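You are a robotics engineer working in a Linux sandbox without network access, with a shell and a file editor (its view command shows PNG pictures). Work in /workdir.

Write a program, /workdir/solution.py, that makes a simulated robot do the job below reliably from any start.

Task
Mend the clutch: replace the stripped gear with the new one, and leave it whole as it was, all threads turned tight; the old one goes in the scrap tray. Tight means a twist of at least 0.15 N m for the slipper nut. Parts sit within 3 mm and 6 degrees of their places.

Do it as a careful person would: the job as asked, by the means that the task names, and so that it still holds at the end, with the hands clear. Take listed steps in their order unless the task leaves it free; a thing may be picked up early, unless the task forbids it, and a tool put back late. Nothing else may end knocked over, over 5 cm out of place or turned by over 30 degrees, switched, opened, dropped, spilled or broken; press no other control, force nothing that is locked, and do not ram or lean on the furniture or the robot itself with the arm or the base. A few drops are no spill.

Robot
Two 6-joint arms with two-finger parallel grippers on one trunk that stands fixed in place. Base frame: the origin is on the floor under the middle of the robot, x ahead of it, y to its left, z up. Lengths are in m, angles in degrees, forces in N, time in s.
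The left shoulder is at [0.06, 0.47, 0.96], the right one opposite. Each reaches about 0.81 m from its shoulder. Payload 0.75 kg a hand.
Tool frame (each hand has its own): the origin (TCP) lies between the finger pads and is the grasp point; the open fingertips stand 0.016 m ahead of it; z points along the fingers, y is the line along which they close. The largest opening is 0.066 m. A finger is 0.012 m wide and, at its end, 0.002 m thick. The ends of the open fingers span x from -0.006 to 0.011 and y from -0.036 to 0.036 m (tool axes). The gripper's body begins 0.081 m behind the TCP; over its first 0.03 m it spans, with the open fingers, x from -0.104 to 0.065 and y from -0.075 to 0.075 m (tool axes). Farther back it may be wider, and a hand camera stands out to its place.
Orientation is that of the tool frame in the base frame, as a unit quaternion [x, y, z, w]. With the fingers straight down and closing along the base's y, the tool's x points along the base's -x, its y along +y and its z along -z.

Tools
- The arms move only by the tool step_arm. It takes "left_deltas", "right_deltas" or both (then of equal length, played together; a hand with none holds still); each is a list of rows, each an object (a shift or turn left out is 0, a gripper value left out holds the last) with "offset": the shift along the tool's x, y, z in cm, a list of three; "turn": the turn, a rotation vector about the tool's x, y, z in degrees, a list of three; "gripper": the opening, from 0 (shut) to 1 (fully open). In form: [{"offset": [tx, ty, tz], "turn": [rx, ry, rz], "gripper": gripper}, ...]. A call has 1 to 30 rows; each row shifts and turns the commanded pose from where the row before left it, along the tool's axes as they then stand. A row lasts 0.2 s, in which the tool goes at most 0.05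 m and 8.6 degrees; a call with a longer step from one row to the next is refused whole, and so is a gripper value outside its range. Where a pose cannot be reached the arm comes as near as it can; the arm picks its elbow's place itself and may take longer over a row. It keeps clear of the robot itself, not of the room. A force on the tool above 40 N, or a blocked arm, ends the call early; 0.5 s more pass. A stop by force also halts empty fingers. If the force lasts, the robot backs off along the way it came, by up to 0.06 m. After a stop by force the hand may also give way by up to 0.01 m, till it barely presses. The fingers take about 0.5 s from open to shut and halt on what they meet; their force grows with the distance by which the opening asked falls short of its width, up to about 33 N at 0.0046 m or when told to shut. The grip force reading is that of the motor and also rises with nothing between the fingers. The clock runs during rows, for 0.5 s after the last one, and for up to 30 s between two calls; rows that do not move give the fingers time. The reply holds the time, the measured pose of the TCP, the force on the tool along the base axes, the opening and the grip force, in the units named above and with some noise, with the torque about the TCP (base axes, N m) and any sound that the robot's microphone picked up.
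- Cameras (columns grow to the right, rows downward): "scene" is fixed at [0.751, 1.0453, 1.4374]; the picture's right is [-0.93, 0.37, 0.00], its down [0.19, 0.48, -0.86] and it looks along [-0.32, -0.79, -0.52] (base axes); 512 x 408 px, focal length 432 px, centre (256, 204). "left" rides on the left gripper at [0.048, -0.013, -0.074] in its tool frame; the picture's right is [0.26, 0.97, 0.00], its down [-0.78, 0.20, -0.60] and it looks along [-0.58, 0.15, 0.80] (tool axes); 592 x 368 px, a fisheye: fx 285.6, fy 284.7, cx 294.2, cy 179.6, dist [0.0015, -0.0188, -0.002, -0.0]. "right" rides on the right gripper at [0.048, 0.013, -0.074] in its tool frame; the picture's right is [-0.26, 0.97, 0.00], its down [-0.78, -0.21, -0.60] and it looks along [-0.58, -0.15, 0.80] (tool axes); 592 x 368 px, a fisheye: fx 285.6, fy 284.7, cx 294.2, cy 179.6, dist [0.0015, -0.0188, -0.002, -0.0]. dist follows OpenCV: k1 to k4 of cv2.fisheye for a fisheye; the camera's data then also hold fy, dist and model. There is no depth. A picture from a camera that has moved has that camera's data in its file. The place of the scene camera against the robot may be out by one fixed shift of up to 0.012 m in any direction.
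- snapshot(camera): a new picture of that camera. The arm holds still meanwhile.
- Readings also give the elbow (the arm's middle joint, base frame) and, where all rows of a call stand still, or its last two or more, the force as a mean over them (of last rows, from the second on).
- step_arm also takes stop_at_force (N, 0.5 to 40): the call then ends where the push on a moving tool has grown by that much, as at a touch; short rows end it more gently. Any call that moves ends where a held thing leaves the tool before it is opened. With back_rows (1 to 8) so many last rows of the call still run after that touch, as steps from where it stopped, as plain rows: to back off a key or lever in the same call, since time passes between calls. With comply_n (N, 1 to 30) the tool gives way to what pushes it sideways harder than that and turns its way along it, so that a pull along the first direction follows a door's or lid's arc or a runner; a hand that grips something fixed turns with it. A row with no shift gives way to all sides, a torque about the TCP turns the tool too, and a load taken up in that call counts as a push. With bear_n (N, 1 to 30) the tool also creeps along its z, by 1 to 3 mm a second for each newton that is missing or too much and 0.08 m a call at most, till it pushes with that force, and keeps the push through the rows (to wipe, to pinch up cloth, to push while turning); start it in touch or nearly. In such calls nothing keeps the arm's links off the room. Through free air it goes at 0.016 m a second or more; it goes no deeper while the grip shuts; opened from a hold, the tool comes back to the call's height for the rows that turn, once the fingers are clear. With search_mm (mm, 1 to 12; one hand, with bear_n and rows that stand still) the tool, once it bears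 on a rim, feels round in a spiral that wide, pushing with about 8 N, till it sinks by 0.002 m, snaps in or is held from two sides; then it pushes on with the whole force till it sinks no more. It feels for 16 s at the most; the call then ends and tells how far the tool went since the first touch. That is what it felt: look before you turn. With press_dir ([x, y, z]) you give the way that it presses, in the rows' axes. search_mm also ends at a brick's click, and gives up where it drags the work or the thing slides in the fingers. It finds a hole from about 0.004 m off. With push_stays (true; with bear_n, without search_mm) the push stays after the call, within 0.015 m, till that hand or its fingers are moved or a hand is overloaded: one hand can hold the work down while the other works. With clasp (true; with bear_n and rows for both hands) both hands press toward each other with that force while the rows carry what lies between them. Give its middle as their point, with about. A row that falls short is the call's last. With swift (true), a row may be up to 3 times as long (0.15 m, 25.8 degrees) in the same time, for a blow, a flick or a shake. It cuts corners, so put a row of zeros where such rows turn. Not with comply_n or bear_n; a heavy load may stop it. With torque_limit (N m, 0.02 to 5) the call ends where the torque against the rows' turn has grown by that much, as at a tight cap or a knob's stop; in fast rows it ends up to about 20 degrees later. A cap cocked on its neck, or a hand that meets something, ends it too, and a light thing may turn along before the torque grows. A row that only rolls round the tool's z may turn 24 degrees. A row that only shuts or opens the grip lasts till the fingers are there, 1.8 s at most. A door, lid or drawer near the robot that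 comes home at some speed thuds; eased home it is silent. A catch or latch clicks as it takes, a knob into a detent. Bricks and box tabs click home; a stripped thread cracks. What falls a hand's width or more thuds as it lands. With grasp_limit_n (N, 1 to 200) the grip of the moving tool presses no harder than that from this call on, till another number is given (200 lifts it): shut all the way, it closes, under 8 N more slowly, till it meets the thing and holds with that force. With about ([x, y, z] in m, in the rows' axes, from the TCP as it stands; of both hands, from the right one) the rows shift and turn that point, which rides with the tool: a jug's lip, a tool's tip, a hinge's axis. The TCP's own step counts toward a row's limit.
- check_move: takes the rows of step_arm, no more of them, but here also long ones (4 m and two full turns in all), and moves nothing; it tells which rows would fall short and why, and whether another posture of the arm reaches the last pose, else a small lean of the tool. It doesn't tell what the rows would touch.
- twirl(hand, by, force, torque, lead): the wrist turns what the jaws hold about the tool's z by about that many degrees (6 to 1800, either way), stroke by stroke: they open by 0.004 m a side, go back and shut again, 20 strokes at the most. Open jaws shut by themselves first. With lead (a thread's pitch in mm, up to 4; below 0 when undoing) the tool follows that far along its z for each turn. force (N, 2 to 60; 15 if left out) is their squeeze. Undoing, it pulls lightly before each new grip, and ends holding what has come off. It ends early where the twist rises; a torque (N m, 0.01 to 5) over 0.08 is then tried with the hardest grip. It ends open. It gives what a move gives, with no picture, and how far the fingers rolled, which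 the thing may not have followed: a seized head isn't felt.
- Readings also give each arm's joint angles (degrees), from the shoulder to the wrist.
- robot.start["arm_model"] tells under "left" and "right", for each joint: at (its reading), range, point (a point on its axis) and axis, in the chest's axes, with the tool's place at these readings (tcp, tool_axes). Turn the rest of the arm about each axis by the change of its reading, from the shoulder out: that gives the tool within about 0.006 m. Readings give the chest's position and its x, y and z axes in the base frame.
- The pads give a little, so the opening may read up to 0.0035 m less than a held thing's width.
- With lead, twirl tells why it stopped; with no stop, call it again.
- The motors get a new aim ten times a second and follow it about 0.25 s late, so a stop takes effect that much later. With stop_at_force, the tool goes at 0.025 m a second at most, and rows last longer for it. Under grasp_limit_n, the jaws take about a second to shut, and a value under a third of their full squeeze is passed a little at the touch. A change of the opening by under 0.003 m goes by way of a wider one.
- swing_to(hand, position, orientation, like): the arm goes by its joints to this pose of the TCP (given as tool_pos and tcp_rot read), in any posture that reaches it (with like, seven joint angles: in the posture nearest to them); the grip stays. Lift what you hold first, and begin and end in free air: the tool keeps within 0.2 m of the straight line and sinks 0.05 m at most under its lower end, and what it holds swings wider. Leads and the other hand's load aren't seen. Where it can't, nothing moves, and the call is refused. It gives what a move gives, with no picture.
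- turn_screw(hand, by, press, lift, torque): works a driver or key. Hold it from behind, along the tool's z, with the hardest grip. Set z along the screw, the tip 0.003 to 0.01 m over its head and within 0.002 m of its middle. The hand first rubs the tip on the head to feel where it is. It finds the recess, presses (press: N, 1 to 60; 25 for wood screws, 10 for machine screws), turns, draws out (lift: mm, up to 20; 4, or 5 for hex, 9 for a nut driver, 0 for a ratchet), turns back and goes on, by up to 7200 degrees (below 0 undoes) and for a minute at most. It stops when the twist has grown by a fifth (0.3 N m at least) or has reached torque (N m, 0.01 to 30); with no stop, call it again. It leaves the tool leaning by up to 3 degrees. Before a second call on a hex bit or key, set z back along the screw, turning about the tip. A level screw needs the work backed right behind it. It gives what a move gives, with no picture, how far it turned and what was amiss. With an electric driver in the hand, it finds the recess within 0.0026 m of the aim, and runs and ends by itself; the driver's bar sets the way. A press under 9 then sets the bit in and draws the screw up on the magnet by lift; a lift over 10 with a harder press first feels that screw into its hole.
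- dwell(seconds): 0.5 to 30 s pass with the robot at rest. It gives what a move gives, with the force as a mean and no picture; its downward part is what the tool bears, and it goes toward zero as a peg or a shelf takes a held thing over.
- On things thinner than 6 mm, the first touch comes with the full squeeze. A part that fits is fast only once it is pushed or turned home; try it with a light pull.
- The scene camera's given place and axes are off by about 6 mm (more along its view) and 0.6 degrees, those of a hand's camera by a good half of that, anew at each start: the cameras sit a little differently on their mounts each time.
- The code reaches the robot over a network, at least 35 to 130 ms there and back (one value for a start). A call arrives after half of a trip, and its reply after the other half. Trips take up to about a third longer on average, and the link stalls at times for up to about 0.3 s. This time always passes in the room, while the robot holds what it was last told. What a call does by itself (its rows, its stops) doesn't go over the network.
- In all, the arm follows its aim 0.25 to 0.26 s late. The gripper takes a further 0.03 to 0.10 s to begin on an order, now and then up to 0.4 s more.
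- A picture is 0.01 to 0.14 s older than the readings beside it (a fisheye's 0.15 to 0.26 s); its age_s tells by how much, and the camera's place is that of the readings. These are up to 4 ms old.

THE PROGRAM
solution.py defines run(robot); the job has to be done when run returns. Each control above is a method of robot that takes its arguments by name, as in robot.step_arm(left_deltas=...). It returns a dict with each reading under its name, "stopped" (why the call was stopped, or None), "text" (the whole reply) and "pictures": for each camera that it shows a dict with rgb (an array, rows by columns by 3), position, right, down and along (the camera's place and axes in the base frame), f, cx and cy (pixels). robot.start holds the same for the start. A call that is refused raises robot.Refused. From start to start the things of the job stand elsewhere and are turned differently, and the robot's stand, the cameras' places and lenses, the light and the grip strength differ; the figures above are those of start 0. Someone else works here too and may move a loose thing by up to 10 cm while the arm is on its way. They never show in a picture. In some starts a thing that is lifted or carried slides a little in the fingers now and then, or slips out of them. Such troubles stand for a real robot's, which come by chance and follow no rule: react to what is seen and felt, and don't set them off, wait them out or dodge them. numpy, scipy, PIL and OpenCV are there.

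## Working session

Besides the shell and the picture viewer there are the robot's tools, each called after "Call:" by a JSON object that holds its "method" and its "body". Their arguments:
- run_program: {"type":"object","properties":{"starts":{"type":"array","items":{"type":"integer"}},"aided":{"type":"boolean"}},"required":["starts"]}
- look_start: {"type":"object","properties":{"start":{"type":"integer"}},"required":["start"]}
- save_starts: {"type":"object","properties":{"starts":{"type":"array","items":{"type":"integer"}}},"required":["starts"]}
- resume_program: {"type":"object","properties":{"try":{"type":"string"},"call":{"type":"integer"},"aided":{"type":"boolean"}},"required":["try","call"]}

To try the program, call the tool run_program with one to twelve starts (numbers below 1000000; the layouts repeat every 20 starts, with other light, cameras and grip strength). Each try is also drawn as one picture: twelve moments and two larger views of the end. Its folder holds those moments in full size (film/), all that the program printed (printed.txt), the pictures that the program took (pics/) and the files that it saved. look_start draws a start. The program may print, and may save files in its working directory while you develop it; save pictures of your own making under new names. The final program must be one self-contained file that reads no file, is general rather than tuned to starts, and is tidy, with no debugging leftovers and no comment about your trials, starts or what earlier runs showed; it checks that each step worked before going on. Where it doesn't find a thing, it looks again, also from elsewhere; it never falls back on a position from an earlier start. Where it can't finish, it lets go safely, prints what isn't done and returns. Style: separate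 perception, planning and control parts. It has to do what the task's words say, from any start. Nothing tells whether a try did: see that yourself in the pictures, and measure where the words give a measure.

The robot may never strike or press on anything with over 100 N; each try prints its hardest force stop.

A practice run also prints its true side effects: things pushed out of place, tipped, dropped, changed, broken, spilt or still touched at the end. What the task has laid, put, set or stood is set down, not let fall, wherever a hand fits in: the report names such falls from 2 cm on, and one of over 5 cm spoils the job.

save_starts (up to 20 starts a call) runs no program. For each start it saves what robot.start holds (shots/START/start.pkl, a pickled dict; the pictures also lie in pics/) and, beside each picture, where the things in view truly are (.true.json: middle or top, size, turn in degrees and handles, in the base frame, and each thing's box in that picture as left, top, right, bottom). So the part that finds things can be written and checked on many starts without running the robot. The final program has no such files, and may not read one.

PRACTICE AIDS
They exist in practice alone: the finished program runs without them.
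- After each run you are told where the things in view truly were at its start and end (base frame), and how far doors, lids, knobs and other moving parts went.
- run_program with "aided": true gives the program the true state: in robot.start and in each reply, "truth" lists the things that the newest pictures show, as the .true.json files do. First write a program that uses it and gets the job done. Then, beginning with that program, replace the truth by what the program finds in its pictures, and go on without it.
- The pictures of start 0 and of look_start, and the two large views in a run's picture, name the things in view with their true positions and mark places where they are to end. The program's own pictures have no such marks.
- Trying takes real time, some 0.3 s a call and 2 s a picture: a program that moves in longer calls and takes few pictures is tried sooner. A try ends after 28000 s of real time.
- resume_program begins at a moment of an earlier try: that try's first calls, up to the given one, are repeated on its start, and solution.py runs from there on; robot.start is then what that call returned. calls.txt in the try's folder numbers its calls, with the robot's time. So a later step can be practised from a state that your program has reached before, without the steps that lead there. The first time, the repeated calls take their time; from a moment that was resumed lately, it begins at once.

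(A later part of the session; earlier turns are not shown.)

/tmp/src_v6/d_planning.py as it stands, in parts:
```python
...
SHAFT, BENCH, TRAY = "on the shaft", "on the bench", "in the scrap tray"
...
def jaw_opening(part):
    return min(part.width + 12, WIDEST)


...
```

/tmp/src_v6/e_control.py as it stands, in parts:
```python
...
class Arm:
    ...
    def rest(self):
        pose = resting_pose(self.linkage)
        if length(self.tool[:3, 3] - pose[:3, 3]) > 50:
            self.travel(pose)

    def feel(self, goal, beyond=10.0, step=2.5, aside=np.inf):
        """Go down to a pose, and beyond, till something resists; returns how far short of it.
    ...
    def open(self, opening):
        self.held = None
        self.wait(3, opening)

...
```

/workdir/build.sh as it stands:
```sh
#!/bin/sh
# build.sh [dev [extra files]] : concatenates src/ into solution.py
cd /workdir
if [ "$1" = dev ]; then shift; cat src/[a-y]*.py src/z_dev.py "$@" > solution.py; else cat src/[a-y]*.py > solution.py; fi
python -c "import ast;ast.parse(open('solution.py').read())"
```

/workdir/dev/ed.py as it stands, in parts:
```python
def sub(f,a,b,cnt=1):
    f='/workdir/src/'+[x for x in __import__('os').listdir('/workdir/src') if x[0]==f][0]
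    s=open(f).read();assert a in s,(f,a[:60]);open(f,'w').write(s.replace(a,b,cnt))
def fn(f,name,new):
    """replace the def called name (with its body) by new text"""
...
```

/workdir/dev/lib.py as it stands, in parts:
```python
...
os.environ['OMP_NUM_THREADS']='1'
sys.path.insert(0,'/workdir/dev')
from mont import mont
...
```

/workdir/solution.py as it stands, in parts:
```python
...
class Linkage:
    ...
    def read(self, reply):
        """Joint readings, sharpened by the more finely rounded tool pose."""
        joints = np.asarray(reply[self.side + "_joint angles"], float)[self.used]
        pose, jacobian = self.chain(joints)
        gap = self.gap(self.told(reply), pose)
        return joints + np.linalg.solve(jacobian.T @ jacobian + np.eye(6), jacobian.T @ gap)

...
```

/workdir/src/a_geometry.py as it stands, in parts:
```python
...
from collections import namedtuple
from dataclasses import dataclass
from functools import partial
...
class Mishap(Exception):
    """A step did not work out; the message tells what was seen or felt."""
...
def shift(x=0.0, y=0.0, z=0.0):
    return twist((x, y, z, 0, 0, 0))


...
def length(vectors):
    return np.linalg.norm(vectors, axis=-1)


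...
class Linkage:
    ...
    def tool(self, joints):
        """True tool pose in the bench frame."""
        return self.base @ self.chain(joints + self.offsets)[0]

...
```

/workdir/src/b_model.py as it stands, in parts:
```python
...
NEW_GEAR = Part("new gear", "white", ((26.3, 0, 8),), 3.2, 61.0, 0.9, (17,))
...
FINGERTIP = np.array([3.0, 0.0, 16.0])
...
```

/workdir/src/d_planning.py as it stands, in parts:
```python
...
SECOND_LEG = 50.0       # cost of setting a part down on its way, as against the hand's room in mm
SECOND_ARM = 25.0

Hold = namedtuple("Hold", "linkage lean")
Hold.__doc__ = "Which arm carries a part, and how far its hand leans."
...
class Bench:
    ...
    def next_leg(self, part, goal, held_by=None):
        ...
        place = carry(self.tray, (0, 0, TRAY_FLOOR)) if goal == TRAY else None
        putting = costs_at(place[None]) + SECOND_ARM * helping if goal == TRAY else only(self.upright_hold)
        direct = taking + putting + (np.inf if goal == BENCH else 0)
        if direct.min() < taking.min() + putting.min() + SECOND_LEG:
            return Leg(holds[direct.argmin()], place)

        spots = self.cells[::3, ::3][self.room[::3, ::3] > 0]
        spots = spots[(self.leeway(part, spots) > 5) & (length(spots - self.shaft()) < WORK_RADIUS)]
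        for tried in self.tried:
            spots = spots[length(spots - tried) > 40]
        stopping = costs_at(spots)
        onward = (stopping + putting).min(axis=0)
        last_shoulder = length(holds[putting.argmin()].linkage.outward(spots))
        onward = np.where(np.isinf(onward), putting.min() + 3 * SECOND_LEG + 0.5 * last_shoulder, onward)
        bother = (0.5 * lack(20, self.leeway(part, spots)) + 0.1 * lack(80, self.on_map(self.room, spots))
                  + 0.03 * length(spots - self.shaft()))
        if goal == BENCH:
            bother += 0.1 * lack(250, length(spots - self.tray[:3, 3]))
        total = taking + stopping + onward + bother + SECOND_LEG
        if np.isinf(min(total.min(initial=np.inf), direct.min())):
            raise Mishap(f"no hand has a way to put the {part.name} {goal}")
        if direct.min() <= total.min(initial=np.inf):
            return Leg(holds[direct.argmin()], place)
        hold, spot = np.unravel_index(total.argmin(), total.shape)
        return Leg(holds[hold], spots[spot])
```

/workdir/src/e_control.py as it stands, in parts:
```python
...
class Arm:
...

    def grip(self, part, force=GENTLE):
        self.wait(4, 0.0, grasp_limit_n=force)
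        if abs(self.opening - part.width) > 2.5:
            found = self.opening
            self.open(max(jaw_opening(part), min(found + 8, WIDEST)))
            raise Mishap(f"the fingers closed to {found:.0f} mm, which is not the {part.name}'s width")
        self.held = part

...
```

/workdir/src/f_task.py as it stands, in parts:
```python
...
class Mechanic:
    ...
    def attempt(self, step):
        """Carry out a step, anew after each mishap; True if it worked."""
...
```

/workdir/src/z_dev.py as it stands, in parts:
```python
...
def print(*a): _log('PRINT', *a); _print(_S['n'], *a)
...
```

Call:
{"method": "run_program", "body": {"starts": [212,229,310,305,307,309,311,319,304,314], "aided": true}}

```text
start 212: the program ran to its end; ended at 1059 s after 871 calls; force stops 0; side effects: none; picture: runs/029_start212/film.png
truly, at the start (base frame, m): new gear middle [0.473, 0.047, 0.854], turned 86.0 degrees; pressure plate middle [0.368, 0.16, 0.925], turned -90.0 degrees; slipper spring middle [0.368, 0.16, 0.938], turned -90.0 degrees; spring retainer middle [0.368, 0.16, 0.949], turned -90.0 degrees; slipper nut middle [0.368, 0.16, 0.958], turned -90.0 degrees; stripped gear middle [0.368, 0.16, 0.915], turned -90.0 degrees; scrap tray top [0.351, -0.029, 0.854], turned -62.0 degrees; steering wheel middle [0.566, 0.306, 1.002], turned to 0.0 degrees (shut 0.0, open 35.0); steering trim knob middle [0.607, 0.318, 1.043], turned to -0.0 degrees (shut -90.0, open 90.0); transmitter power switch middle [0.607, 0.367, 1.042], slid to 0.0 (shut 0.0, open 0.008); scrap tray middle [0.351, -0.029, 0.86], turned -62.0 degrees; gearbox middle [0.378, 0.16, 0.906], turned -90.0 degrees; radio transmitter middle [0.61, 0.332, 0.966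], turned -90.0 degrees; throttle trigger middle [0.61, 0.359, 0.951], turned to -0.0 degrees (shut 0.0, open 24.0); clutch leaflet middle [0.375, 0.593, 0.983], turned -91.0 degrees; yellow-ringed spare front wheel middle [0.56, 0.2, 0.867], turned -90.0 degrees
truly, at the end (base frame, m): new gear middle [0.367, 0.16, 0.915], turned 144.0 degrees; pressure plate middle [0.367, 0.16, 0.925], turned -92.0 degrees; slipper spring middle [0.367, 0.161, 0.938], turned -142.0 degrees; slipper nut middle [0.367, 0.16, 0.958], turned -166.0 degrees; stripped gear middle [0.351, -0.028, 0.858], turned -68.0 degrees; scrap tray top [0.351, -0.029, 0.854], turned -62.0 degrees; steering wheel middle [0.566, 0.306, 1.002], turned to 0.0 degrees (shut 0.0, open 35.0); clutch leaflet middle [0.375, 0.593, 0.983], turned -91.0 degrees; gearbox middle [0.377, 0.16, 0.906], turned -91.0 degrees; radio transmitter middle [0.61, 0.332, 0.966], turned -90.0 degrees
truly, parts that move: steering wheel turns from 0 (shut) to 35 (open) degrees: 0 at the start, 0 to 0 on the way, 0 at the end; steering trim knob turns from -90 (shut) to 90 (open) degrees: -0 at the start, -0 to -0 on the way, -0 at the end; transmitter power switch slides from 0 (shut) to 8 (open) mm: 0 at the start, 0 to 0 on the way, 0 at the end; throttle trigger turns from 0 (shut) to 24 (open) degrees: -0 at the start, -0 to -0 on the way, -0 at the end; truing lever turns from 0 (shut) to 28 (open) degrees: -0 at the start, -0 to -0 on the way, -0 at the end; truer arbor turns from 0 (shut) to 360 (open) degrees: -0 at the start, -0 to -0 on the way, -0 at the end; truer switch slides from 0 (shut) to 12 (open) mm: 0 at the start, 0 to 0 on the way, 0 at the end
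868 The nut is tight: it resists with 0.28 N m.
871 The clutch is mended.

start 229: the program ran to its end; ended at 1185 s after 1042 calls; force stops 0; side effects: none; picture: runs/029_start229/film.png
truly, at the start (base frame, m): new gear middle [0.447, -0.033, 0.854], turned -15.0 degrees; pressure plate middle [0.318, 0.06, 0.925], turned -90.0 degrees; slipper spring middle [0.318, 0.06, 0.938], turned -90.0 degrees; slipper nut middle [0.318, 0.06, 0.958], turned -90.0 degrees; stripped gear middle [0.318, 0.06, 0.915], turned -90.0 degrees; scrap tray top [0.296, -0.202, 0.854], turned -33.0 degrees; steering wheel middle [0.516, 0.206, 1.002], turned to 0.0 degrees (shut 0.0, open 35.0); gearbox middle [0.328, 0.06, 0.906], turned -90.0 degrees; steering trim knob middle [0.557, 0.218, 1.043], turned to -0.0 degrees (shut -90.0, open 90.0); transmitter power switch middle [0.557, 0.267, 1.042], slid to 0.0 (shut 0.0, open 0.008); scrap tray middle [0.296, -0.202, 0.86], turned -33.0 degrees; radio transmitter middle [0.56, 0.232, 0.966], turned -90.0 degrees; yellow-ringed spare front wheel middle [0.51, 0.1, 0.867], turned -90.0 degrees; throttle trigger middle [0.56, 0.259, 0.951], turned to -0.0 degrees (shut 0.0, open 24.0); truing lever middle [0.576, -0.047, 1.005], turned to -0.0 degrees (shut 0.0, open 28.0); truer arbor middle [0.583, -0.07, 0.92], turned to -0.0 degrees (shut 0.0, open 360.0)
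truly, at the end (base frame, m): new gear middle [0.318, 0.06, 0.915], turned 38.0 degrees; pressure plate middle [0.317, 0.06, 0.925], turned -100.0 degrees; slipper spring middle [0.318, 0.06, 0.938], turned -94.0 degrees; slipper nut middle [0.317, 0.06, 0.958], turned 134.0 degrees; stripped gear middle [0.294, -0.201, 0.858], turned -139.0 degrees; scrap tray top [0.296, -0.202, 0.854], turned -33.0 degrees; clutch leaflet middle [0.341, 0.548, 0.983], turned -85.0 degrees; scrap tray middle [0.296, -0.202, 0.86], turned -33.0 degrees; transmitter power switch middle [0.557, 0.267, 1.042], slid to 0.0 (shut 0.0, open 0.008); steering wheel middle [0.516, 0.206, 1.002], turned to 0.0 degrees (shut 0.0, open 35.0); steering trim knob middle [0.557, 0.218, 1.043], turned to -0.0 degrees (shut -90.0, open 90.0); radio transmitter middle [0.56, 0.232, 0.966], turned -90.0 degrees; sanding block middle [0.54, -0.265, 0.865], turned 0.0 degrees; gearbox middle [0.327, 0.06, 0.906], turned -90.0 degrees
truly, parts that move: steering wheel turns from 0 (shut) to 35 (open) degrees: 0 at the start, 0 to 0 on the way, 0 at the end; steering trim knob turns from -90 (shut) to 90 (open) degrees: -0 at the start, -0 to -0 on the way, -0 at the end; transmitter power switch slides from 0 (shut) to 8 (open) mm: 0 at the start, 0 to 0 on the way, 0 at the end; throttle trigger turns from 0 (shut) to 24 (open) degrees: -0 at the start, -0 to -0 on the way, -0 at the end; truing lever turns from 0 (shut) to 28 (open) degrees: -0 at the start, -0 to -0 on the way, -0 at the end; truer arbor turns from 0 (shut) to 360 (open) degrees: -0 at the start, -0 to -0 on the way, -0 at the end; truer switch slides from 0 (shut) to 12 (open) mm: 0 at the start, 0 to 0 on the way, 0 at the end
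1039 The nut is tight: it resists with 0.27 N m.
1042 The clutch is mended.

start 310: the program ran to its end; ended at 1064 s after 888 calls; force stops 0; side effects: none; picture: runs/029_start310/film.png
truly, at the start (base frame, m): new gear middle [0.494, -0.09, 0.854], turned 29.0 degrees; pressure plate middle [0.368, 0.11, 0.925], turned -90.0 degrees; slipper spring middle [0.368, 0.11, 0.938], turned -90.0 degrees; spring retainer middle [0.368, 0.11, 0.949], turned -90.0 degrees; slipper nut middle [0.368, 0.11, 0.958], turned -90.0 degrees; stripped gear middle [0.368, 0.11, 0.915], turned -90.0 degrees; scrap tray top [0.376, -0.13, 0.854], turned 100.0 degrees; scrap tray middle [0.376, -0.13, 0.86], turned 100.0 degrees; gearbox middle [0.378, 0.11, 0.906], turned -90.0 degrees; steering wheel middle [0.566, 0.256, 1.002], turned to 0.0 degrees (shut 0.0, open 35.0); steering trim knob middle [0.607, 0.268, 1.043], turned to -0.0 degrees (shut -90.0, open 90.0); transmitter power switch middle [0.607, 0.317, 1.042], slid to 0.0 (shut 0.0, open 0.008); yellow-ringed spare front wheel middle [0.56, 0.15, 0.867], turned -90.0 degrees; radio transmitter middle [0.61, 0.282, 0.966], turned -90.0 degrees; truing lever middle [0.626, 0.003, 1.005], turned to -0.0 degrees (shut 0.0, open 28.0); truer switch middle [0.594, 0.054, 0.89], slid to 0.0 (shut 0.0, open 0.012)
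truly, at the end (base frame, m): new gear middle [0.367, 0.11, 0.915], turned 65.0 degrees; pressure plate middle [0.367, 0.11, 0.925], turned -93.0 degrees; slipper spring middle [0.367, 0.11, 0.938], turned -97.0 degrees; spring retainer middle [0.368, 0.11, 0.949], turned -92.0 degrees; slipper nut middle [0.367, 0.11, 0.958], turned -167.0 degrees; stripped gear middle [0.377, -0.129, 0.858], turned -118.0 degrees; clutch leaflet middle [0.409, 0.495, 0.983], turned -93.0 degrees; gearbox middle [0.377, 0.11, 0.906], turned -90.0 degrees; scrap tray middle [0.376, -0.13, 0.86], turned 100.0 degrees; radio transmitter middle [0.61, 0.282, 0.966], turned -90.0 degrees
truly, parts that move: steering wheel turns from 0 (shut) to 35 (open) degrees: 0 at the start, 0 to 0 on the way, 0 at the end; steering trim knob turns from -90 (shut) to 90 (open) degrees: -0 at the start, -0 to -0 on the way, -0 at the end; transmitter power switch slides from 0 (shut) to 8 (open) mm: 0 at the start, 0 to 0 on the way, 0 at the end; truing lever turns from 0 (shut) to 28 (open) degrees: -0 at the start, -0 to -0 on the way, -0 at the end; truer switch slides from 0 (shut) to 12 (open) mm: 0 at the start, 0 to 0 on the way, 0 at the end; truer arbor turns from 0 (shut) to 360 (open) degrees: -0 at the start, -0 to -0 on the way, -0 at the end; throttle trigger turns from 0 (shut) to 24 (open) degrees: -0 at the start, -0 to -0 on the way, -0 at the end
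885 The nut is tight: it resists with 0.26 N m.
888 The clutch is mended.

start 305: the program ran to its end; ended at 931 s after 816 calls; force stops 0; side effects: none; picture: runs/029_start305/film.png
truly, at the start (base frame, m): new gear middle [0.391, 0.044, 0.854], turned 175.0 degrees; pressure plate middle [0.318, 0.16, 0.925], turned -90.0 degrees; slipper spring middle [0.318, 0.16, 0.938], turned -90.0 degrees; slipper nut middle [0.318, 0.16, 0.958], turned -90.0 degrees; stripped gear middle [0.318, 0.16, 0.915], turned -90.0 degrees; scrap tray top [0.286, -0.135, 0.854], turned -112.0 degrees; steering wheel middle [0.516, 0.306, 1.002], turned to 0.0 degrees (shut 0.0, open 35.0); steering trim knob middle [0.557, 0.318, 1.043], turned to -0.0 degrees (shut -90.0, open 90.0); transmitter power switch middle [0.557, 0.367, 1.042], slid to 0.0 (shut 0.0, open 0.008); gearbox middle [0.328, 0.16, 0.906], turned -90.0 degrees; radio transmitter middle [0.56, 0.332, 0.966], turned -90.0 degrees; yellow-ringed spare front wheel middle [0.51, 0.2, 0.867], turned -90.0 degrees; truing lever middle [0.576, 0.053, 1.005], turned to -0.0 degrees (shut 0.0, open 28.0); clutch leaflet middle [0.339, 0.606, 0.983], turned -85.0 degrees; scrap tray middle [0.286, -0.135, 0.86], turned -112.0 degrees
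truly, at the end (base frame, m): new gear middle [0.317, 0.16, 0.915], turned -146.0 degrees; pressure plate middle [0.317, 0.16, 0.925], turned -98.0 degrees; slipper spring middle [0.318, 0.161, 0.938], turned -93.0 degrees; slipper nut middle [0.317, 0.16, 0.958], turned -89.0 degrees; stripped gear middle [0.288, -0.135, 0.858], turned -117.0 degrees; scrap tray top [0.286, -0.135, 0.854], turned -112.0 degrees; steering wheel middle [0.516, 0.306, 1.002], turned to 0.0 degrees (shut 0.0, open 35.0); steering trim knob middle [0.557, 0.318, 1.043], turned to -0.0 degrees (shut -90.0, open 90.0); clutch leaflet middle [0.339, 0.606, 0.983], turned -85.0 degrees; gearbox middle [0.327, 0.16, 0.906], turned -90.0 degrees; radio transmitter middle [0.56, 0.332, 0.966], turned -90.0 degrees; scrap tray middle [0.286, -0.135, 0.86], turned -112.0 degrees; yellow-ringed spare front wheel middle [0.51, 0.2, 0.867], turned -90.0 degrees
truly, parts that move: steering wheel turns from 0 (shut) to 35 (open) degrees: 0 at the start, 0 to 0 on the way, 0 at the end; steering trim knob turns from -90 (shut) to 90 (open) degrees: -0 at the start, -0 to -0 on the way, -0 at the end; transmitter power switch slides from 0 (shut) to 8 (open) mm: 0 at the start, 0 to 0 on the way, 0 at the end; truing lever turns from 0 (shut) to 28 (open) degrees: -0 at the start, -0 to -0 on the way, -0 at the end; truer arbor turns from 0 (shut) to 360 (open) degrees: -0 at the start, -0 to -0 on the way, -0 at the end; truer switch slides from 0 (shut) to 12 (open) mm: 0 at the start, 0 to 0 on the way, 0 at the end; throttle trigger turns from 0 (shut) to 24 (open) degrees: -0 at the start, -0 to -0 on the way, -0 at the end
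813 The nut is tight: it resists with 0.27 N m.
816 The clutch is mended.

start 307: the program ran to its end; ended at 986 s after 812 calls; force stops 0; side effects: none; picture: runs/029_start307/film.png
truly, at the start (base frame, m): new gear middle [0.54, 0.129, 0.854], turned -168.0 degrees; pressure plate middle [0.418, 0.21, 0.925], turned -90.0 degrees; slipper nut middle [0.418, 0.21, 0.958], turned -90.0 degrees; stripped gear middle [0.418, 0.21, 0.915], turned -90.0 degrees; scrap tray top [0.495, -0.007, 0.854], turned 38.0 degrees; gearbox middle [0.428, 0.21, 0.906], turned -90.0 degrees; steering wheel middle [0.616, 0.356, 1.002], turned to 0.0 degrees (shut 0.0, open 35.0); steering trim knob middle [0.657, 0.368, 1.043], turned to -0.0 degrees (shut -90.0, open 90.0); radio transmitter middle [0.66, 0.382, 0.966], turned -90.0 degrees; yellow-ringed spare front wheel middle [0.61, 0.25, 0.867], turned -90.0 degrees; truing lever middle [0.676, 0.103, 1.005], turned to -0.0 degrees (shut 0.0, open 28.0)
truly, at the end (base frame, m): new gear middle [0.416, 0.211, 0.915], turned -120.0 degrees; pressure plate middle [0.416, 0.211, 0.925], turned -92.0 degrees; slipper spring middle [0.416, 0.211, 0.938], turned -93.0 degrees; slipper nut middle [0.416, 0.21, 0.958], turned -149.0 degrees; stripped gear middle [0.496, -0.007, 0.858], turned -93.0 degrees; scrap tray top [0.495, -0.007, 0.854], turned 38.0 degrees; gearbox middle [0.426, 0.21, 0.906], turned -91.0 degrees; steering wheel middle [0.616, 0.356, 1.002], turned to 0.0 degrees (shut 0.0, open 35.0); steering trim knob middle [0.657, 0.368, 1.043], turned to -0.0 degrees (shut -90.0, open 90.0)
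truly, parts that move: steering wheel turns from 0 (shut) to 35 (open) degrees: 0 at the start, 0 to 0 on the way, 0 at the end; steering trim knob turns from -90 (shut) to 90 (open) degrees: -0 at the start, -0 to -0 on the way, -0 at the end; truing lever turns from 0 (shut) to 28 (open) degrees: -0 at the start, -0 to -0 on the way, -0 at the end; truer arbor turns from 0 (shut) to 360 (open) degrees: -0 at the start, -0 to -0 on the way, -0 at the end; truer switch slides from 0 (shut) to 12 (open) mm: 0 at the start, 0 to 0 on the way, 0 at the end; throttle trigger turns from 0 (shut) to 24 (open) degrees: -0 at the start, -0 to -0 on the way, -0 at the end
809 The nut is tight: it resists with 0.26 N m.
812 The clutch is mended.

start 309: the program ran to its end; ended at 1062 s after 888 calls; force stops 0; side effects: none; picture: runs/029_start309/film.png
truly, at the start (base frame, m): new gear middle [0.447, -0.033, 0.854], turned -15.0 degrees; pressure plate middle [0.318, 0.06, 0.925], turned -90.0 degrees; slipper spring middle [0.318, 0.06, 0.938], turned -90.0 degrees; spring retainer middle [0.318, 0.06, 0.949], turned -90.0 degrees; slipper nut middle [0.318, 0.06, 0.958], turned -90.0 degrees; stripped gear middle [0.318, 0.06, 0.915], turned -90.0 degrees; scrap tray top [0.296, -0.202, 0.854], turned -33.0 degrees; steering wheel middle [0.516, 0.206, 1.002], turned to 0.0 degrees (shut 0.0, open 35.0); scrap tray middle [0.296, -0.202, 0.86], turned -33.0 degrees; gearbox middle [0.328, 0.06, 0.906], turned -90.0 degrees; steering trim knob middle [0.557, 0.218, 1.043], turned to -0.0 degrees (shut -90.0, open 90.0); transmitter power switch middle [0.557, 0.267, 1.042], slid to 0.0 (shut 0.0, open 0.008); radio transmitter middle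 [0.56, 0.232, 0.966], turned -90.0 degrees; yellow-ringed spare front wheel middle [0.51, 0.1, 0.867], turned -90.0 degrees; truing lever middle [0.575, -0.047, 1.005], turned to -0.0 degrees (shut 0.0, open 28.0); truer arbor middle [0.583, -0.07, 0.92], turned to -0.0 degrees (shut 0.0, open 360.0)
truly, at the end (base frame, m): new gear middle [0.316, 0.061, 0.915], turned -14.0 degrees; pressure plate middle [0.316, 0.061, 0.925], turned -93.0 degrees; slipper spring middle [0.316, 0.062, 0.938], turned -95.0 degrees; slipper nut middle [0.316, 0.061, 0.958], turned -115.0 degrees; stripped gear middle [0.294, -0.202, 0.858], turned -141.0 degrees; scrap tray top [0.296, -0.202, 0.854], turned -33.0 degrees; clutch leaflet middle [0.341, 0.548, 0.983], turned -85.0 degrees; scrap tray middle [0.296, -0.202, 0.86], turned -33.0 degrees; transmitter power switch middle [0.557, 0.267, 1.042], slid to 0.0 (shut 0.0, open 0.008); steering wheel middle [0.516, 0.206, 1.002], turned to 0.0 degrees (shut 0.0, open 35.0); steering trim knob middle [0.557, 0.218, 1.043], turned to -0.0 degrees (shut -90.0, open 90.0); throttle trigger middle [0.56, 0.259, 0.951], turned to -0.0 degrees (shut 0.0, open 24.0); radio transmitter middle [0.56, 0.232, 0.966], turned -90.0 degrees; sanding block middle [0.54, -0.265, 0.865], turned 0.0 degrees; gearbox middle [0.326, 0.061, 0.906], turned -92.0 degrees
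truly, parts that move: steering wheel turns from 0 (shut) to 35 (open) degrees: 0 at the start, 0 to 0 on the way, 0 at the end; steering trim knob turns from -90 (shut) to 90 (open) degrees: -0 at the start, -0 to -0 on the way, -0 at the end; transmitter power switch slides from 0 (shut) to 8 (open) mm: 0 at the start, 0 to 0 on the way, 0 at the end; truing lever turns from 0 (shut) to 28 (open) degrees: -0 at the start, -0 to -0 on the way, -0 at the end; truer arbor turns from 0 (shut) to 360 (open) degrees: -0 at the start, -0 to -0 on the way, -0 at the end; truer switch slides from 0 (shut) to 12 (open) mm: 0 at the start, 0 to 0 on the way, 0 at the end; throttle trigger turns from 0 (shut) to 24 (open) degrees: -0 at the start, -0 to -0 on the way, -0 at the end
334 Setback: the stripped gear has left the fingers.
885 The nut is tight: it resists with 0.30 N m.
888 The clutch is mended.

start 311: the program ran to its end; ended at 1106 s after 903 calls; force stops 0; side effects: none; picture: runs/029_start311/film.png
truly, at the start (base frame, m): new gear middle [0.337, -0.047, 0.854], turned 13.0 degrees; pressure plate middle [0.368, 0.11, 0.925], turned -90.0 degrees; slipper spring middle [0.368, 0.11, 0.938], turned -90.0 degrees; spring retainer middle [0.368, 0.11, 0.949], turned -90.0 degrees; slipper nut middle [0.368, 0.11, 0.958], turned -90.0 degrees; stripped gear middle [0.368, 0.11, 0.915], turned -90.0 degrees; scrap tray top [0.378, -0.176, 0.854], turned 102.0 degrees; gearbox middle [0.378, 0.11, 0.906], turned -90.0 degrees; scrap tray middle [0.378, -0.176, 0.86], turned 102.0 degrees; steering wheel middle [0.566, 0.256, 1.002], turned to 0.0 degrees (shut 0.0, open 35.0); yellow-ringed spare front wheel middle [0.56, 0.15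, 0.867], turned -90.0 degrees; steering trim knob middle [0.607, 0.268, 1.043], turned to -0.0 degrees (shut -90.0, open 90.0); truing lever middle [0.626, 0.003, 1.005], turned to -0.0 degrees (shut 0.0, open 28.0); transmitter power switch middle [0.607, 0.317, 1.042], slid to 0.0 (shut 0.0, open 0.008); truer switch middle [0.594, 0.054, 0.89], slid to 0.0 (shut 0.0, open 0.012); radio transmitter middle [0.61, 0.282, 0.966], turned -90.0 degrees
truly, at the end (base frame, m): new gear middle [0.367, 0.11, 0.915], turned 62.0 degrees; pressure plate middle [0.367, 0.11, 0.925], turned 7.0 degrees; slipper spring middle [0.367, 0.109, 0.938], turned -91.0 degrees; spring retainer middle [0.368, 0.11, 0.949], turned -91.0 degrees; slipper nut middle [0.368, 0.11, 0.958], turned -108.0 degrees; stripped gear middle [0.377, -0.175, 0.858], turned -78.0 degrees; scrap tray top [0.378, -0.176, 0.854], turned 102.0 degrees; clutch leaflet middle [0.382, 0.536, 0.983], turned -86.0 degrees; steering wheel middle [0.566, 0.256, 1.002], turned to 0.0 degrees (shut 0.0, open 35.0); steering trim knob middle [0.607, 0.268, 1.043], turned to -0.0 degrees (shut -90.0, open 90.0); scrap tray middle [0.378, -0.176, 0.86], turned 102.0 degrees; gearbox middle [0.378, 0.11, 0.906], turned -90.0 degrees; throttle trigger middle [0.61, 0.309, 0.951], turned to -0.0 degrees (shut 0.0, open 24.0); radio transmitter middle [0.61, 0.282, 0.966], turned -90.0 degrees
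truly, parts that move: steering wheel turns from 0 (shut) to 35 (open) degrees: 0 at the start, 0 to 0 on the way, 0 at the end; steering trim knob turns from -90 (shut) to 90 (open) degrees: -0 at the start, -0 to -0 on the way, -0 at the end; truing lever turns from 0 (shut) to 28 (open) degrees: -0 at the start, -0 to -0 on the way, -0 at the end; transmitter power switch slides from 0 (shut) to 8 (open) mm: 0 at the start, 0 to 0 on the way, 0 at the end; truer switch slides from 0 (shut) to 12 (open) mm: 0 at the start, 0 to 0 on the way, 0 at the end; truer arbor turns from 0 (shut) to 360 (open) degrees: -0 at the start, -0 to -0 on the way, -0 at the end; throttle trigger turns from 0 (shut) to 24 (open) degrees: -0 at the start, -0 to -0 on the way, -0 at the end
900 The nut is tight: it resists with 0.29 N m.
903 The clutch is mended.

start 319: the program ran to its end; ended at 1097 s after 961 calls; force stops 0; side effects: none; picture: runs/029_start319/film.png
truly, at the start (base frame, m): new gear middle [0.468, 0.036, 0.854], turned -22.0 degrees; pressure plate middle [0.418, 0.16, 0.925], turned -90.0 degrees; slipper nut middle [0.418, 0.16, 0.958], turned -90.0 degrees; stripped gear middle [0.418, 0.16, 0.915], turned -90.0 degrees; scrap tray top [0.471, -0.105, 0.854], turned -160.0 degrees; scrap tray middle [0.471, -0.105, 0.86], turned -160.0 degrees; gearbox middle [0.428, 0.16, 0.906], turned -90.0 degrees; steering wheel middle [0.616, 0.306, 1.002], turned to 0.0 degrees (shut 0.0, open 35.0); truing lever middle [0.676, 0.053, 1.005], turned to -0.0 degrees (shut 0.0, open 28.0); steering trim knob middle [0.657, 0.318, 1.043], turned to -0.0 degrees (shut -90.0, open 90.0); transmitter power switch middle [0.657, 0.367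, 1.042], slid to 0.0 (shut 0.0, open 0.008); sanding block middle [0.64, -0.165, 0.865], turned 0.0 degrees; truer arbor middle [0.683, 0.03, 0.92], turned to -0.0 degrees (shut 0.0, open 360.0); yellow-ringed spare front wheel middle [0.61, 0.2, 0.867], turned -90.0 degrees
truly, at the end (base frame, m): new gear middle [0.418, 0.16, 0.915], turned 14.0 degrees; pressure plate middle [0.418, 0.16, 0.925], turned -91.0 degrees; slipper spring middle [0.418, 0.16, 0.938], turned -95.0 degrees; slipper nut middle [0.418, 0.16, 0.958], turned -123.0 degrees; stripped gear middle [0.469, -0.107, 0.858], turned -97.0 degrees; scrap tray top [0.471, -0.105, 0.854], turned -160.0 degrees; steering wheel middle [0.616, 0.306, 1.002], turned to 0.0 degrees (shut 0.0, open 35.0); gearbox middle [0.428, 0.16, 0.906], turned -90.0 degrees; clutch leaflet middle [0.443, 0.667, 0.983], turned -95.0 degrees
truly, parts that move: steering wheel turns from 0 (shut) to 35 (open) degrees: 0 at the start, 0 to 0 on the way, 0 at the end; truing lever turns from 0 (shut) to 28 (open) degrees: -0 at the start, -0 to -0 on the way, -0 at the end; steering trim knob turns from -90 (shut) to 90 (open) degrees: -0 at the start, -0 to -0 on the way, -0 at the end; transmitter power switch slides from 0 (shut) to 8 (open) mm: 0 at the start, 0 to 0 on the way, 0 at the end; truer arbor turns from 0 (shut) to 360 (open) degrees: -0 at the start, -0 to -0 on the way, -0 at the end; truer switch slides from 0 (shut) to 12 (open) mm: 0 at the start, 0 to 0 on the way, 0 at the end; throttle trigger turns from 0 (shut) to 24 (open) degrees: -0 at the start, -0 to -0 on the way, -0 at the end
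958 The nut is tight: it resists with 0.25 N m.
961 The clutch is mended.

start 304: the program ran to its end; ended at 941 s after 834 calls; force stops 0; side effects: none; picture: runs/029_start304/film.png
truly, at the start (base frame, m): new gear middle [0.474, 0.022, 0.854], turned 133.0 degrees; pressure plate middle [0.368, 0.21, 0.925], turned -90.0 degrees; slipper nut middle [0.368, 0.21, 0.958], turned -90.0 degrees; stripped gear middle [0.368, 0.21, 0.915], turned -90.0 degrees; scrap tray top [0.338, -0.051, 0.854], turned 113.0 degrees; gearbox middle [0.378, 0.21, 0.906], turned -90.0 degrees; steering wheel middle [0.566, 0.356, 1.002], turned to 0.0 degrees (shut 0.0, open 35.0); steering trim knob middle [0.607, 0.368, 1.043], turned to -0.0 degrees (shut -90.0, open 90.0); transmitter power switch middle [0.607, 0.417, 1.042], slid to 0.0 (shut 0.0, open 0.008); radio transmitter middle [0.61, 0.382, 0.966], turned -90.0 degrees; yellow-ringed spare front wheel middle [0.56, 0.25, 0.867], turned -90.0 degrees; clutch leaflet middle [0.397, 0.636, 0.983], turned -86.0 degrees; truing lever middle [0.626, 0.103, 1.005], turned to -0.0 degrees (shut 0.0, open 28.0)
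truly, at the end (base frame, m): new gear middle [0.367, 0.21, 0.915], turned 171.0 degrees; pressure plate middle [0.367, 0.21, 0.925], turned -91.0 degrees; slipper spring middle [0.367, 0.21, 0.938], turned -94.0 degrees; slipper nut middle [0.367, 0.21, 0.958], turned -168.0 degrees; stripped gear middle [0.339, -0.049, 0.858], turned -78.0 degrees; steering wheel middle [0.566, 0.356, 1.002], turned to 0.0 degrees (shut 0.0, open 35.0); gearbox middle [0.377, 0.21, 0.906], turned -91.0 degrees; clutch leaflet middle [0.397, 0.636, 0.983], turned -86.0 degrees; radio transmitter middle [0.61, 0.382, 0.966], turned -90.0 degrees; yellow-ringed spare front wheel middle [0.56, 0.25, 0.867], turned -90.0 degrees; scrap tray middle [0.338, -0.051, 0.86], turned 113.0 degrees
truly, parts that move: steering wheel turns from 0 (shut) to 35 (open) degrees: 0 at the start, 0 to 0 on the way, 0 at the end; steering trim knob turns from -90 (shut) to 90 (open) degrees: -0 at the start, -0 to -0 on the way, -0 at the end; transmitter power switch slides from 0 (shut) to 8 (open) mm: 0 at the start, 0 to 0 on the way, 0 at the end; truing lever turns from 0 (shut) to 28 (open) degrees: -0 at the start, -0 to -0 on the way, -0 at the end; truer arbor turns from 0 (shut) to 360 (open) degrees: -0 at the start, -0 to -0 on the way, -0 at the end; truer switch slides from 0 (shut) to 12 (open) mm: 0 at the start, 0 to 0 on the way, 0 at the end; throttle trigger turns from 0 (shut) to 24 (open) degrees: -0 at the start, -0 to -0 on the way, -0 at the end
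831 The nut is tight: it resists with 0.27 N m.
834 The clutch is mended.

start 314: the program ran to its end; ended at 905 s after 797 calls; force stops 0; side effects: none; picture: runs/029_start314/film.png
truly, at the start (base frame, m): new gear middle [0.493, 0.197, 0.854], turned -61.0 degrees; pressure plate middle [0.368, 0.26, 0.925], turned -90.0 degrees; slipper spring middle [0.368, 0.26, 0.938], turned -90.0 degrees; spring retainer middle [0.368, 0.26, 0.949], turned -90.0 degrees; slipper nut middle [0.368, 0.26, 0.958], turned -90.0 degrees; stripped gear middle [0.368, 0.26, 0.915], turned -90.0 degrees; scrap tray top [0.379, 0.116, 0.854], turned -104.0 degrees; steering wheel middle [0.566, 0.406, 1.002], turned to 0.0 degrees (shut 0.0, open 35.0); steering trim knob middle [0.607, 0.418, 1.043], turned to -0.0 degrees (shut -90.0, open 90.0); transmitter power switch middle [0.607, 0.467, 1.042], slid to 0.0 (shut 0.0, open 0.008); gearbox middle [0.378, 0.26, 0.906], turned -90.0 degrees; radio transmitter middle [0.61, 0.432, 0.966], turned -90.0 degrees; throttle trigger middle [0.61, 0.459, 0.951], turned to -0.0 degrees (shut 0.0, open 24.0); yellow-ringed spare front wheel middle [0.56, 0.3, 0.867], turned -90.0 degrees; clutch leaflet middle [0.39, 0.759, 0.983], turned -98.0 degrees; scrap tray middle [0.379, 0.116, 0.86], turned -104.0 degrees
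truly, at the end (base frame, m): new gear middle [0.366, 0.26, 0.915], turned 106.0 degrees; pressure plate middle [0.366, 0.26, 0.925], turned -93.0 degrees; slipper spring middle [0.365, 0.259, 0.938], turned -94.0 degrees; slipper nut middle [0.366, 0.26, 0.958], turned -168.0 degrees; stripped gear middle [0.381, 0.116, 0.858], turned -128.0 degrees; scrap tray top [0.379, 0.116, 0.854], turned -104.0 degrees; gearbox middle [0.376, 0.259, 0.906], turned -92.0 degrees; steering wheel middle [0.566, 0.406, 1.002], turned to 0.0 degrees (shut 0.0, open 35.0); steering trim knob middle [0.607, 0.418, 1.043], turned to -0.0 degrees (shut -90.0, open 90.0); transmitter power switch middle [0.607, 0.467, 1.042], slid to 0.0 (shut 0.0, open 0.008); radio transmitter middle [0.61, 0.432, 0.966], turned -90.0 degrees; scrap tray middle [0.379, 0.116, 0.86], turned -104.0 degrees; throttle trigger middle [0.61, 0.459, 0.951], turned to -0.0 degrees (shut 0.0, open 24.0); yellow-ringed spare front wheel middle [0.56, 0.3, 0.867], turned -90.0 degrees; truing lever middle [0.626, 0.153, 1.005], turned to -0.0 degrees (shut 0.0, open 28.0)
truly, parts that move: steering wheel turns from 0 (shut) to 35 (open) degrees: 0 at the start, 0 to 0 on the way, 0 at the end; steering trim knob turns from -90 (shut) to 90 (open) degrees: -0 at the start, -0 to -0 on the way, -0 at the end; transmitter power switch slides from 0 (shut) to 8 (open) mm: 0 at the start, 0 to 0 on the way, 0 at the end; throttle trigger turns from 0 (shut) to 24 (open) degrees: -0 at the start, -0 to -0 on the way, -0 at the end; truing lever turns from 0 (shut) to 28 (open) degrees: -0 at the start, -0 to -0 on the way, -0 at the end; truer arbor turns from 0 (shut) to 360 (open) degrees: -0 at the start, -0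 to -0 on the way, -0 at the end; truer switch slides from 0 (shut) to 12 (open) mm: 0 at the start, 0 to 0 on the way, 0 at the end
794 The nut is tight: it resists with 0.27 N m.
797 The clutch is mended.
```

```bash
cd /workdir; cp -r src /tmp/src_v7; grep -E "> (take_from|set_down|put_on|locate|calibrate)|seize (stripped|new)" runs/029_start229/trace.txt | sed -E 's/^ *([0-9]+) +[0-9.]+ +/\1 /; s/\] +->.*//; s/\] \[.*//; s/ +/ /g; s/ (on|in) the.*//' | cut -c1-60 | paste -sd';' | cut -c1-1700
```

```text
7 > calibrate left [292.65 82.78 -3.36] (stripped gear,press;27 > locate new gear [472.85 -26.28 -0.01];31 > take_from_bench new gear;35 > locate new gear [467.66 -26.58 19.29];57 > set_down new gear;77 > take_from_shaft slipper nut;214 > set_down slipper nut;231 > take_from_shaft spring retainer;250 > set_down spring retainer;272 > take_from_shaft spring;295 > set_down spring;322 > take_from_shaft pressure plate;344 > set_down pressure plate;373 > take_from_shaft stripped gear;395 > set_down stripped gear;413 > take_from_bench stripped gear;416 > calibrate right [343.34 63.19 -0.07] ();448 > set_down stripped gear;468 > take_from_bench new gear;492 > put_on_shaft new gear;534 > take_from_bench pressure plate;555 > put_on_shaft pressure plate;636 > take_from_bench spring;661 > put_on_shaft spring;724 > take_from_bench spring retainer;746 > put_on_shaft spring retainer;790 > take_from_bench slipper nut;814 > put_on_shaft slipper nut
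```

```bash
cd /workdir; cat > /tmp/e5.py <<'EOF'
import sys; sys.path.insert(0,'/workdir/dev')
from ed import *
sub('d','''        for tried in self.tried:
            spots = spots[length(spots - tried) > 40]
''','')
sub('d','''        if goal == BENCH:
            bother +=''','''        for tried in self.tried:
            bother += FAILED_SPOT * (length(spots - tried) < 40)
        if goal == BENCH:
            bother +=''')
sub('d','''SECOND_ARM = 25.0
''','''SECOND_ARM = 25.0
FAILED_SPOT = 500.0
''')
sub('e','''    def grip(self, part''','''    def let_go(self):
        """Lower the held part straight down till it touches something, and leave it there."""
        self.feel(shift(z=FINGERTIP[2] - self.tool[2, 3]) @ self.tool)
        self.open(jaw_opening(self.held))

    def grip(self, part''')
fn('f','mend','''
    def stand_clear(self):
        """End with both hands empty and away from the work."""
        if not self.attempt(self.arm.rest) and self.arm.held:
            with suppress(Mishap):
                self.arm.let_go()
                self.arm.rest()

    def mend(self):
        steps = list(self.steps())
        while steps and self.attempt(steps[0][1]):
            steps.pop(0)
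        self.stand_clear()
        print(f"Not done: {'; '.join(name for name, _ in steps)}." if steps else "The clutch is mended.")
''')
sub('a','from dataclasses','from contextlib import suppress\nfrom dataclasses')
EOF
python /tmp/e5.py; sed -n 1,32p src/a_geometry.py
cat > dev/x_giveup.py <<'EOF'
def _experiment(m):
    def bad(*a): raise Mishap("forced")
    def steps():
        yield "survey", m.survey
        yield "take", partial(m.take_from_bench, NEW_GEAR, SHAFT)
        yield "fail", bad
    m.set_down = bad; m.steps = steps
    m.mend()
EOF
./build.sh dev dev/x_giveup.py
```

```text
"""Replace the stripped gear of a slipper clutch.

The hand camera and the arm are calibrated against the gearbox; then the nut is
unscrewed, the stack is laid out on the bench, the gears are exchanged and the
stack is rebuilt and tightened.

Lengths are in mm and angles in degrees.  A pose is a 4x4 matrix.  The bench
frame is the robot's base frame with z counted from the bench top.
"""
from collections import namedtuple
from contextlib import suppress
from dataclasses import dataclass
from functools import partial
from itertools import cycle, islice

import cv2
import numpy as np
from scipy.optimize import least_squares
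from scipy.spatial.transform import Rotation


class Mishap(Exception):
    """A step did not work out; the message tells what was seen or felt."""


# ======================================================================
# Geometry
# ======================================================================


def twist(values):
    """Pose from a shift (first three values) and a rotation vector."""
```

Call:
{"method": "run_program", "body": {"starts": [305], "aided": true}}

```text
start 305: the program ran to its end; ended at 119 s after 89 calls; force stops 0; side effects: none; picture: runs/030_start305/film.png
truly, at the start (base frame, m): new gear middle [0.391, 0.044, 0.854], turned 175.0 degrees; pressure plate middle [0.318, 0.16, 0.925], turned -90.0 degrees; slipper spring middle [0.318, 0.16, 0.938], turned -90.0 degrees; slipper nut middle [0.318, 0.16, 0.958], turned -90.0 degrees; stripped gear middle [0.318, 0.16, 0.915], turned -90.0 degrees; scrap tray top [0.286, -0.135, 0.854], turned -112.0 degrees; steering wheel middle [0.516, 0.306, 1.002], turned to 0.0 degrees (shut 0.0, open 35.0); steering trim knob middle [0.557, 0.318, 1.043], turned to -0.0 degrees (shut -90.0, open 90.0); transmitter power switch middle [0.557, 0.367, 1.042], slid to 0.0 (shut 0.0, open 0.008); gearbox middle [0.328, 0.16, 0.906], turned -90.0 degrees; radio transmitter middle [0.56, 0.332, 0.966], turned -90.0 degrees; yellow-ringed spare front wheel middle [0.51, 0.2, 0.867], turned -90.0 degrees; truing lever middle [0.576, 0.053, 1.005], turned to -0.0 degrees (shut 0.0, open 28.0); clutch leaflet middle [0.339, 0.606, 0.983], turned -85.0 degrees; scrap tray middle [0.286, -0.135, 0.86], turned -112.0 degrees
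truly, at the end (base frame, m): new gear middle [0.392, 0.044, 0.854], turned 176.0 degrees; pressure plate middle [0.318, 0.16, 0.925], turned -90.0 degrees; slipper nut middle [0.318, 0.16, 0.958], turned -90.0 degrees; stripped gear middle [0.318, 0.16, 0.915], turned -90.0 degrees; scrap tray top [0.286, -0.135, 0.854], turned -112.0 degrees; steering wheel middle [0.516, 0.306, 1.002], turned to 0.0 degrees (shut 0.0, open 35.0); steering trim knob middle [0.557, 0.318, 1.043], turned to -0.0 degrees (shut -90.0, open 90.0); gearbox middle [0.328, 0.16, 0.906], turned -90.0 degrees; clutch leaflet middle [0.339, 0.606, 0.983], turned -85.0 degrees; radio transmitter middle [0.56, 0.332, 0.966], turned -90.0 degrees; scrap tray middle [0.286, -0.135, 0.86], turned -112.0 degrees; yellow-ringed spare front wheel middle [0.51, 0.2, 0.867], turned -90.0 degrees
truly, parts that move: steering wheel turns from 0 (shut) to 35 (open) degrees: 0 at the start, 0 to 0 on the way, 0 at the end; steering trim knob turns from -90 (shut) to 90 (open) degrees: -0 at the start, -0 to -0 on the way, -0 at the end; transmitter power switch slides from 0 (shut) to 8 (open) mm: 0 at the start, 0 to 0 on the way, 0 at the end; truing lever turns from 0 (shut) to 28 (open) degrees: -0 at the start, -0 to -0 on the way, -0 at the end; truer arbor turns from 0 (shut) to 360 (open) degrees: -0 at the start, -0 to -0 on the way, -0 at the end; truer switch slides from 0 (shut) to 12 (open) mm: 0 at the start, 0 to 0 on the way, 0 at the end; throttle trigger turns from 0 (shut) to 24 (open) degrees: -0 at the start, -0 to -0 on the way, -0 at the end
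53 Setback: forced.
54 Setback: forced.
55 Setback: forced.
56 Setback: forced.
57 Setback: forced.
58 Setback: forced.
59 Setback: forced.
60 Setback: forced.
61 Setback: forced.
62 Setback: forced.
63 Setback: forced.
64 Setback: forced.
65 Setback: forced.
66 Setback: forced.
67 Setback: forced.
68 Setback: forced.
89 Not done: fail.
```

```bash
cd /workdir; ./build.sh; rm -rf /tmp/src_v8; cp -r src /tmp/src_v8; wc -l solution.py; awk 'length>120' solution.py | wc -l; grep -nE "truth|pickle|open\(['\"]|trace\.txt|print\(" solution.py; python - <<'EOF'
import ast,re
s=open('/workdir/solution.py').read();t=ast.parse(s)
names={n.name for n in ast.walk(t) if isinstance(n,(ast.FunctionDef,ast.ClassDef))}|{x.id for n in t.body if isinstance(n,ast.Assign) for g in n.targets for x in ast.walk(g) if isinstance(x,ast.Name)}
print('unused:',[n for n in names if len(re.findall(r'\b%s\b'%n,s))<2])
EOF
```

```text
1720 solution.py
0
1668:                print(f"The nut is tight: it resists with {resistance:.2f} N m.")
1701:                print(f"Setback: {mishap}.")
1716:        print(f"Not done: {'; '.join(name for name, _ in steps)}." if steps else "The clutch is mended.")
unused: []
```

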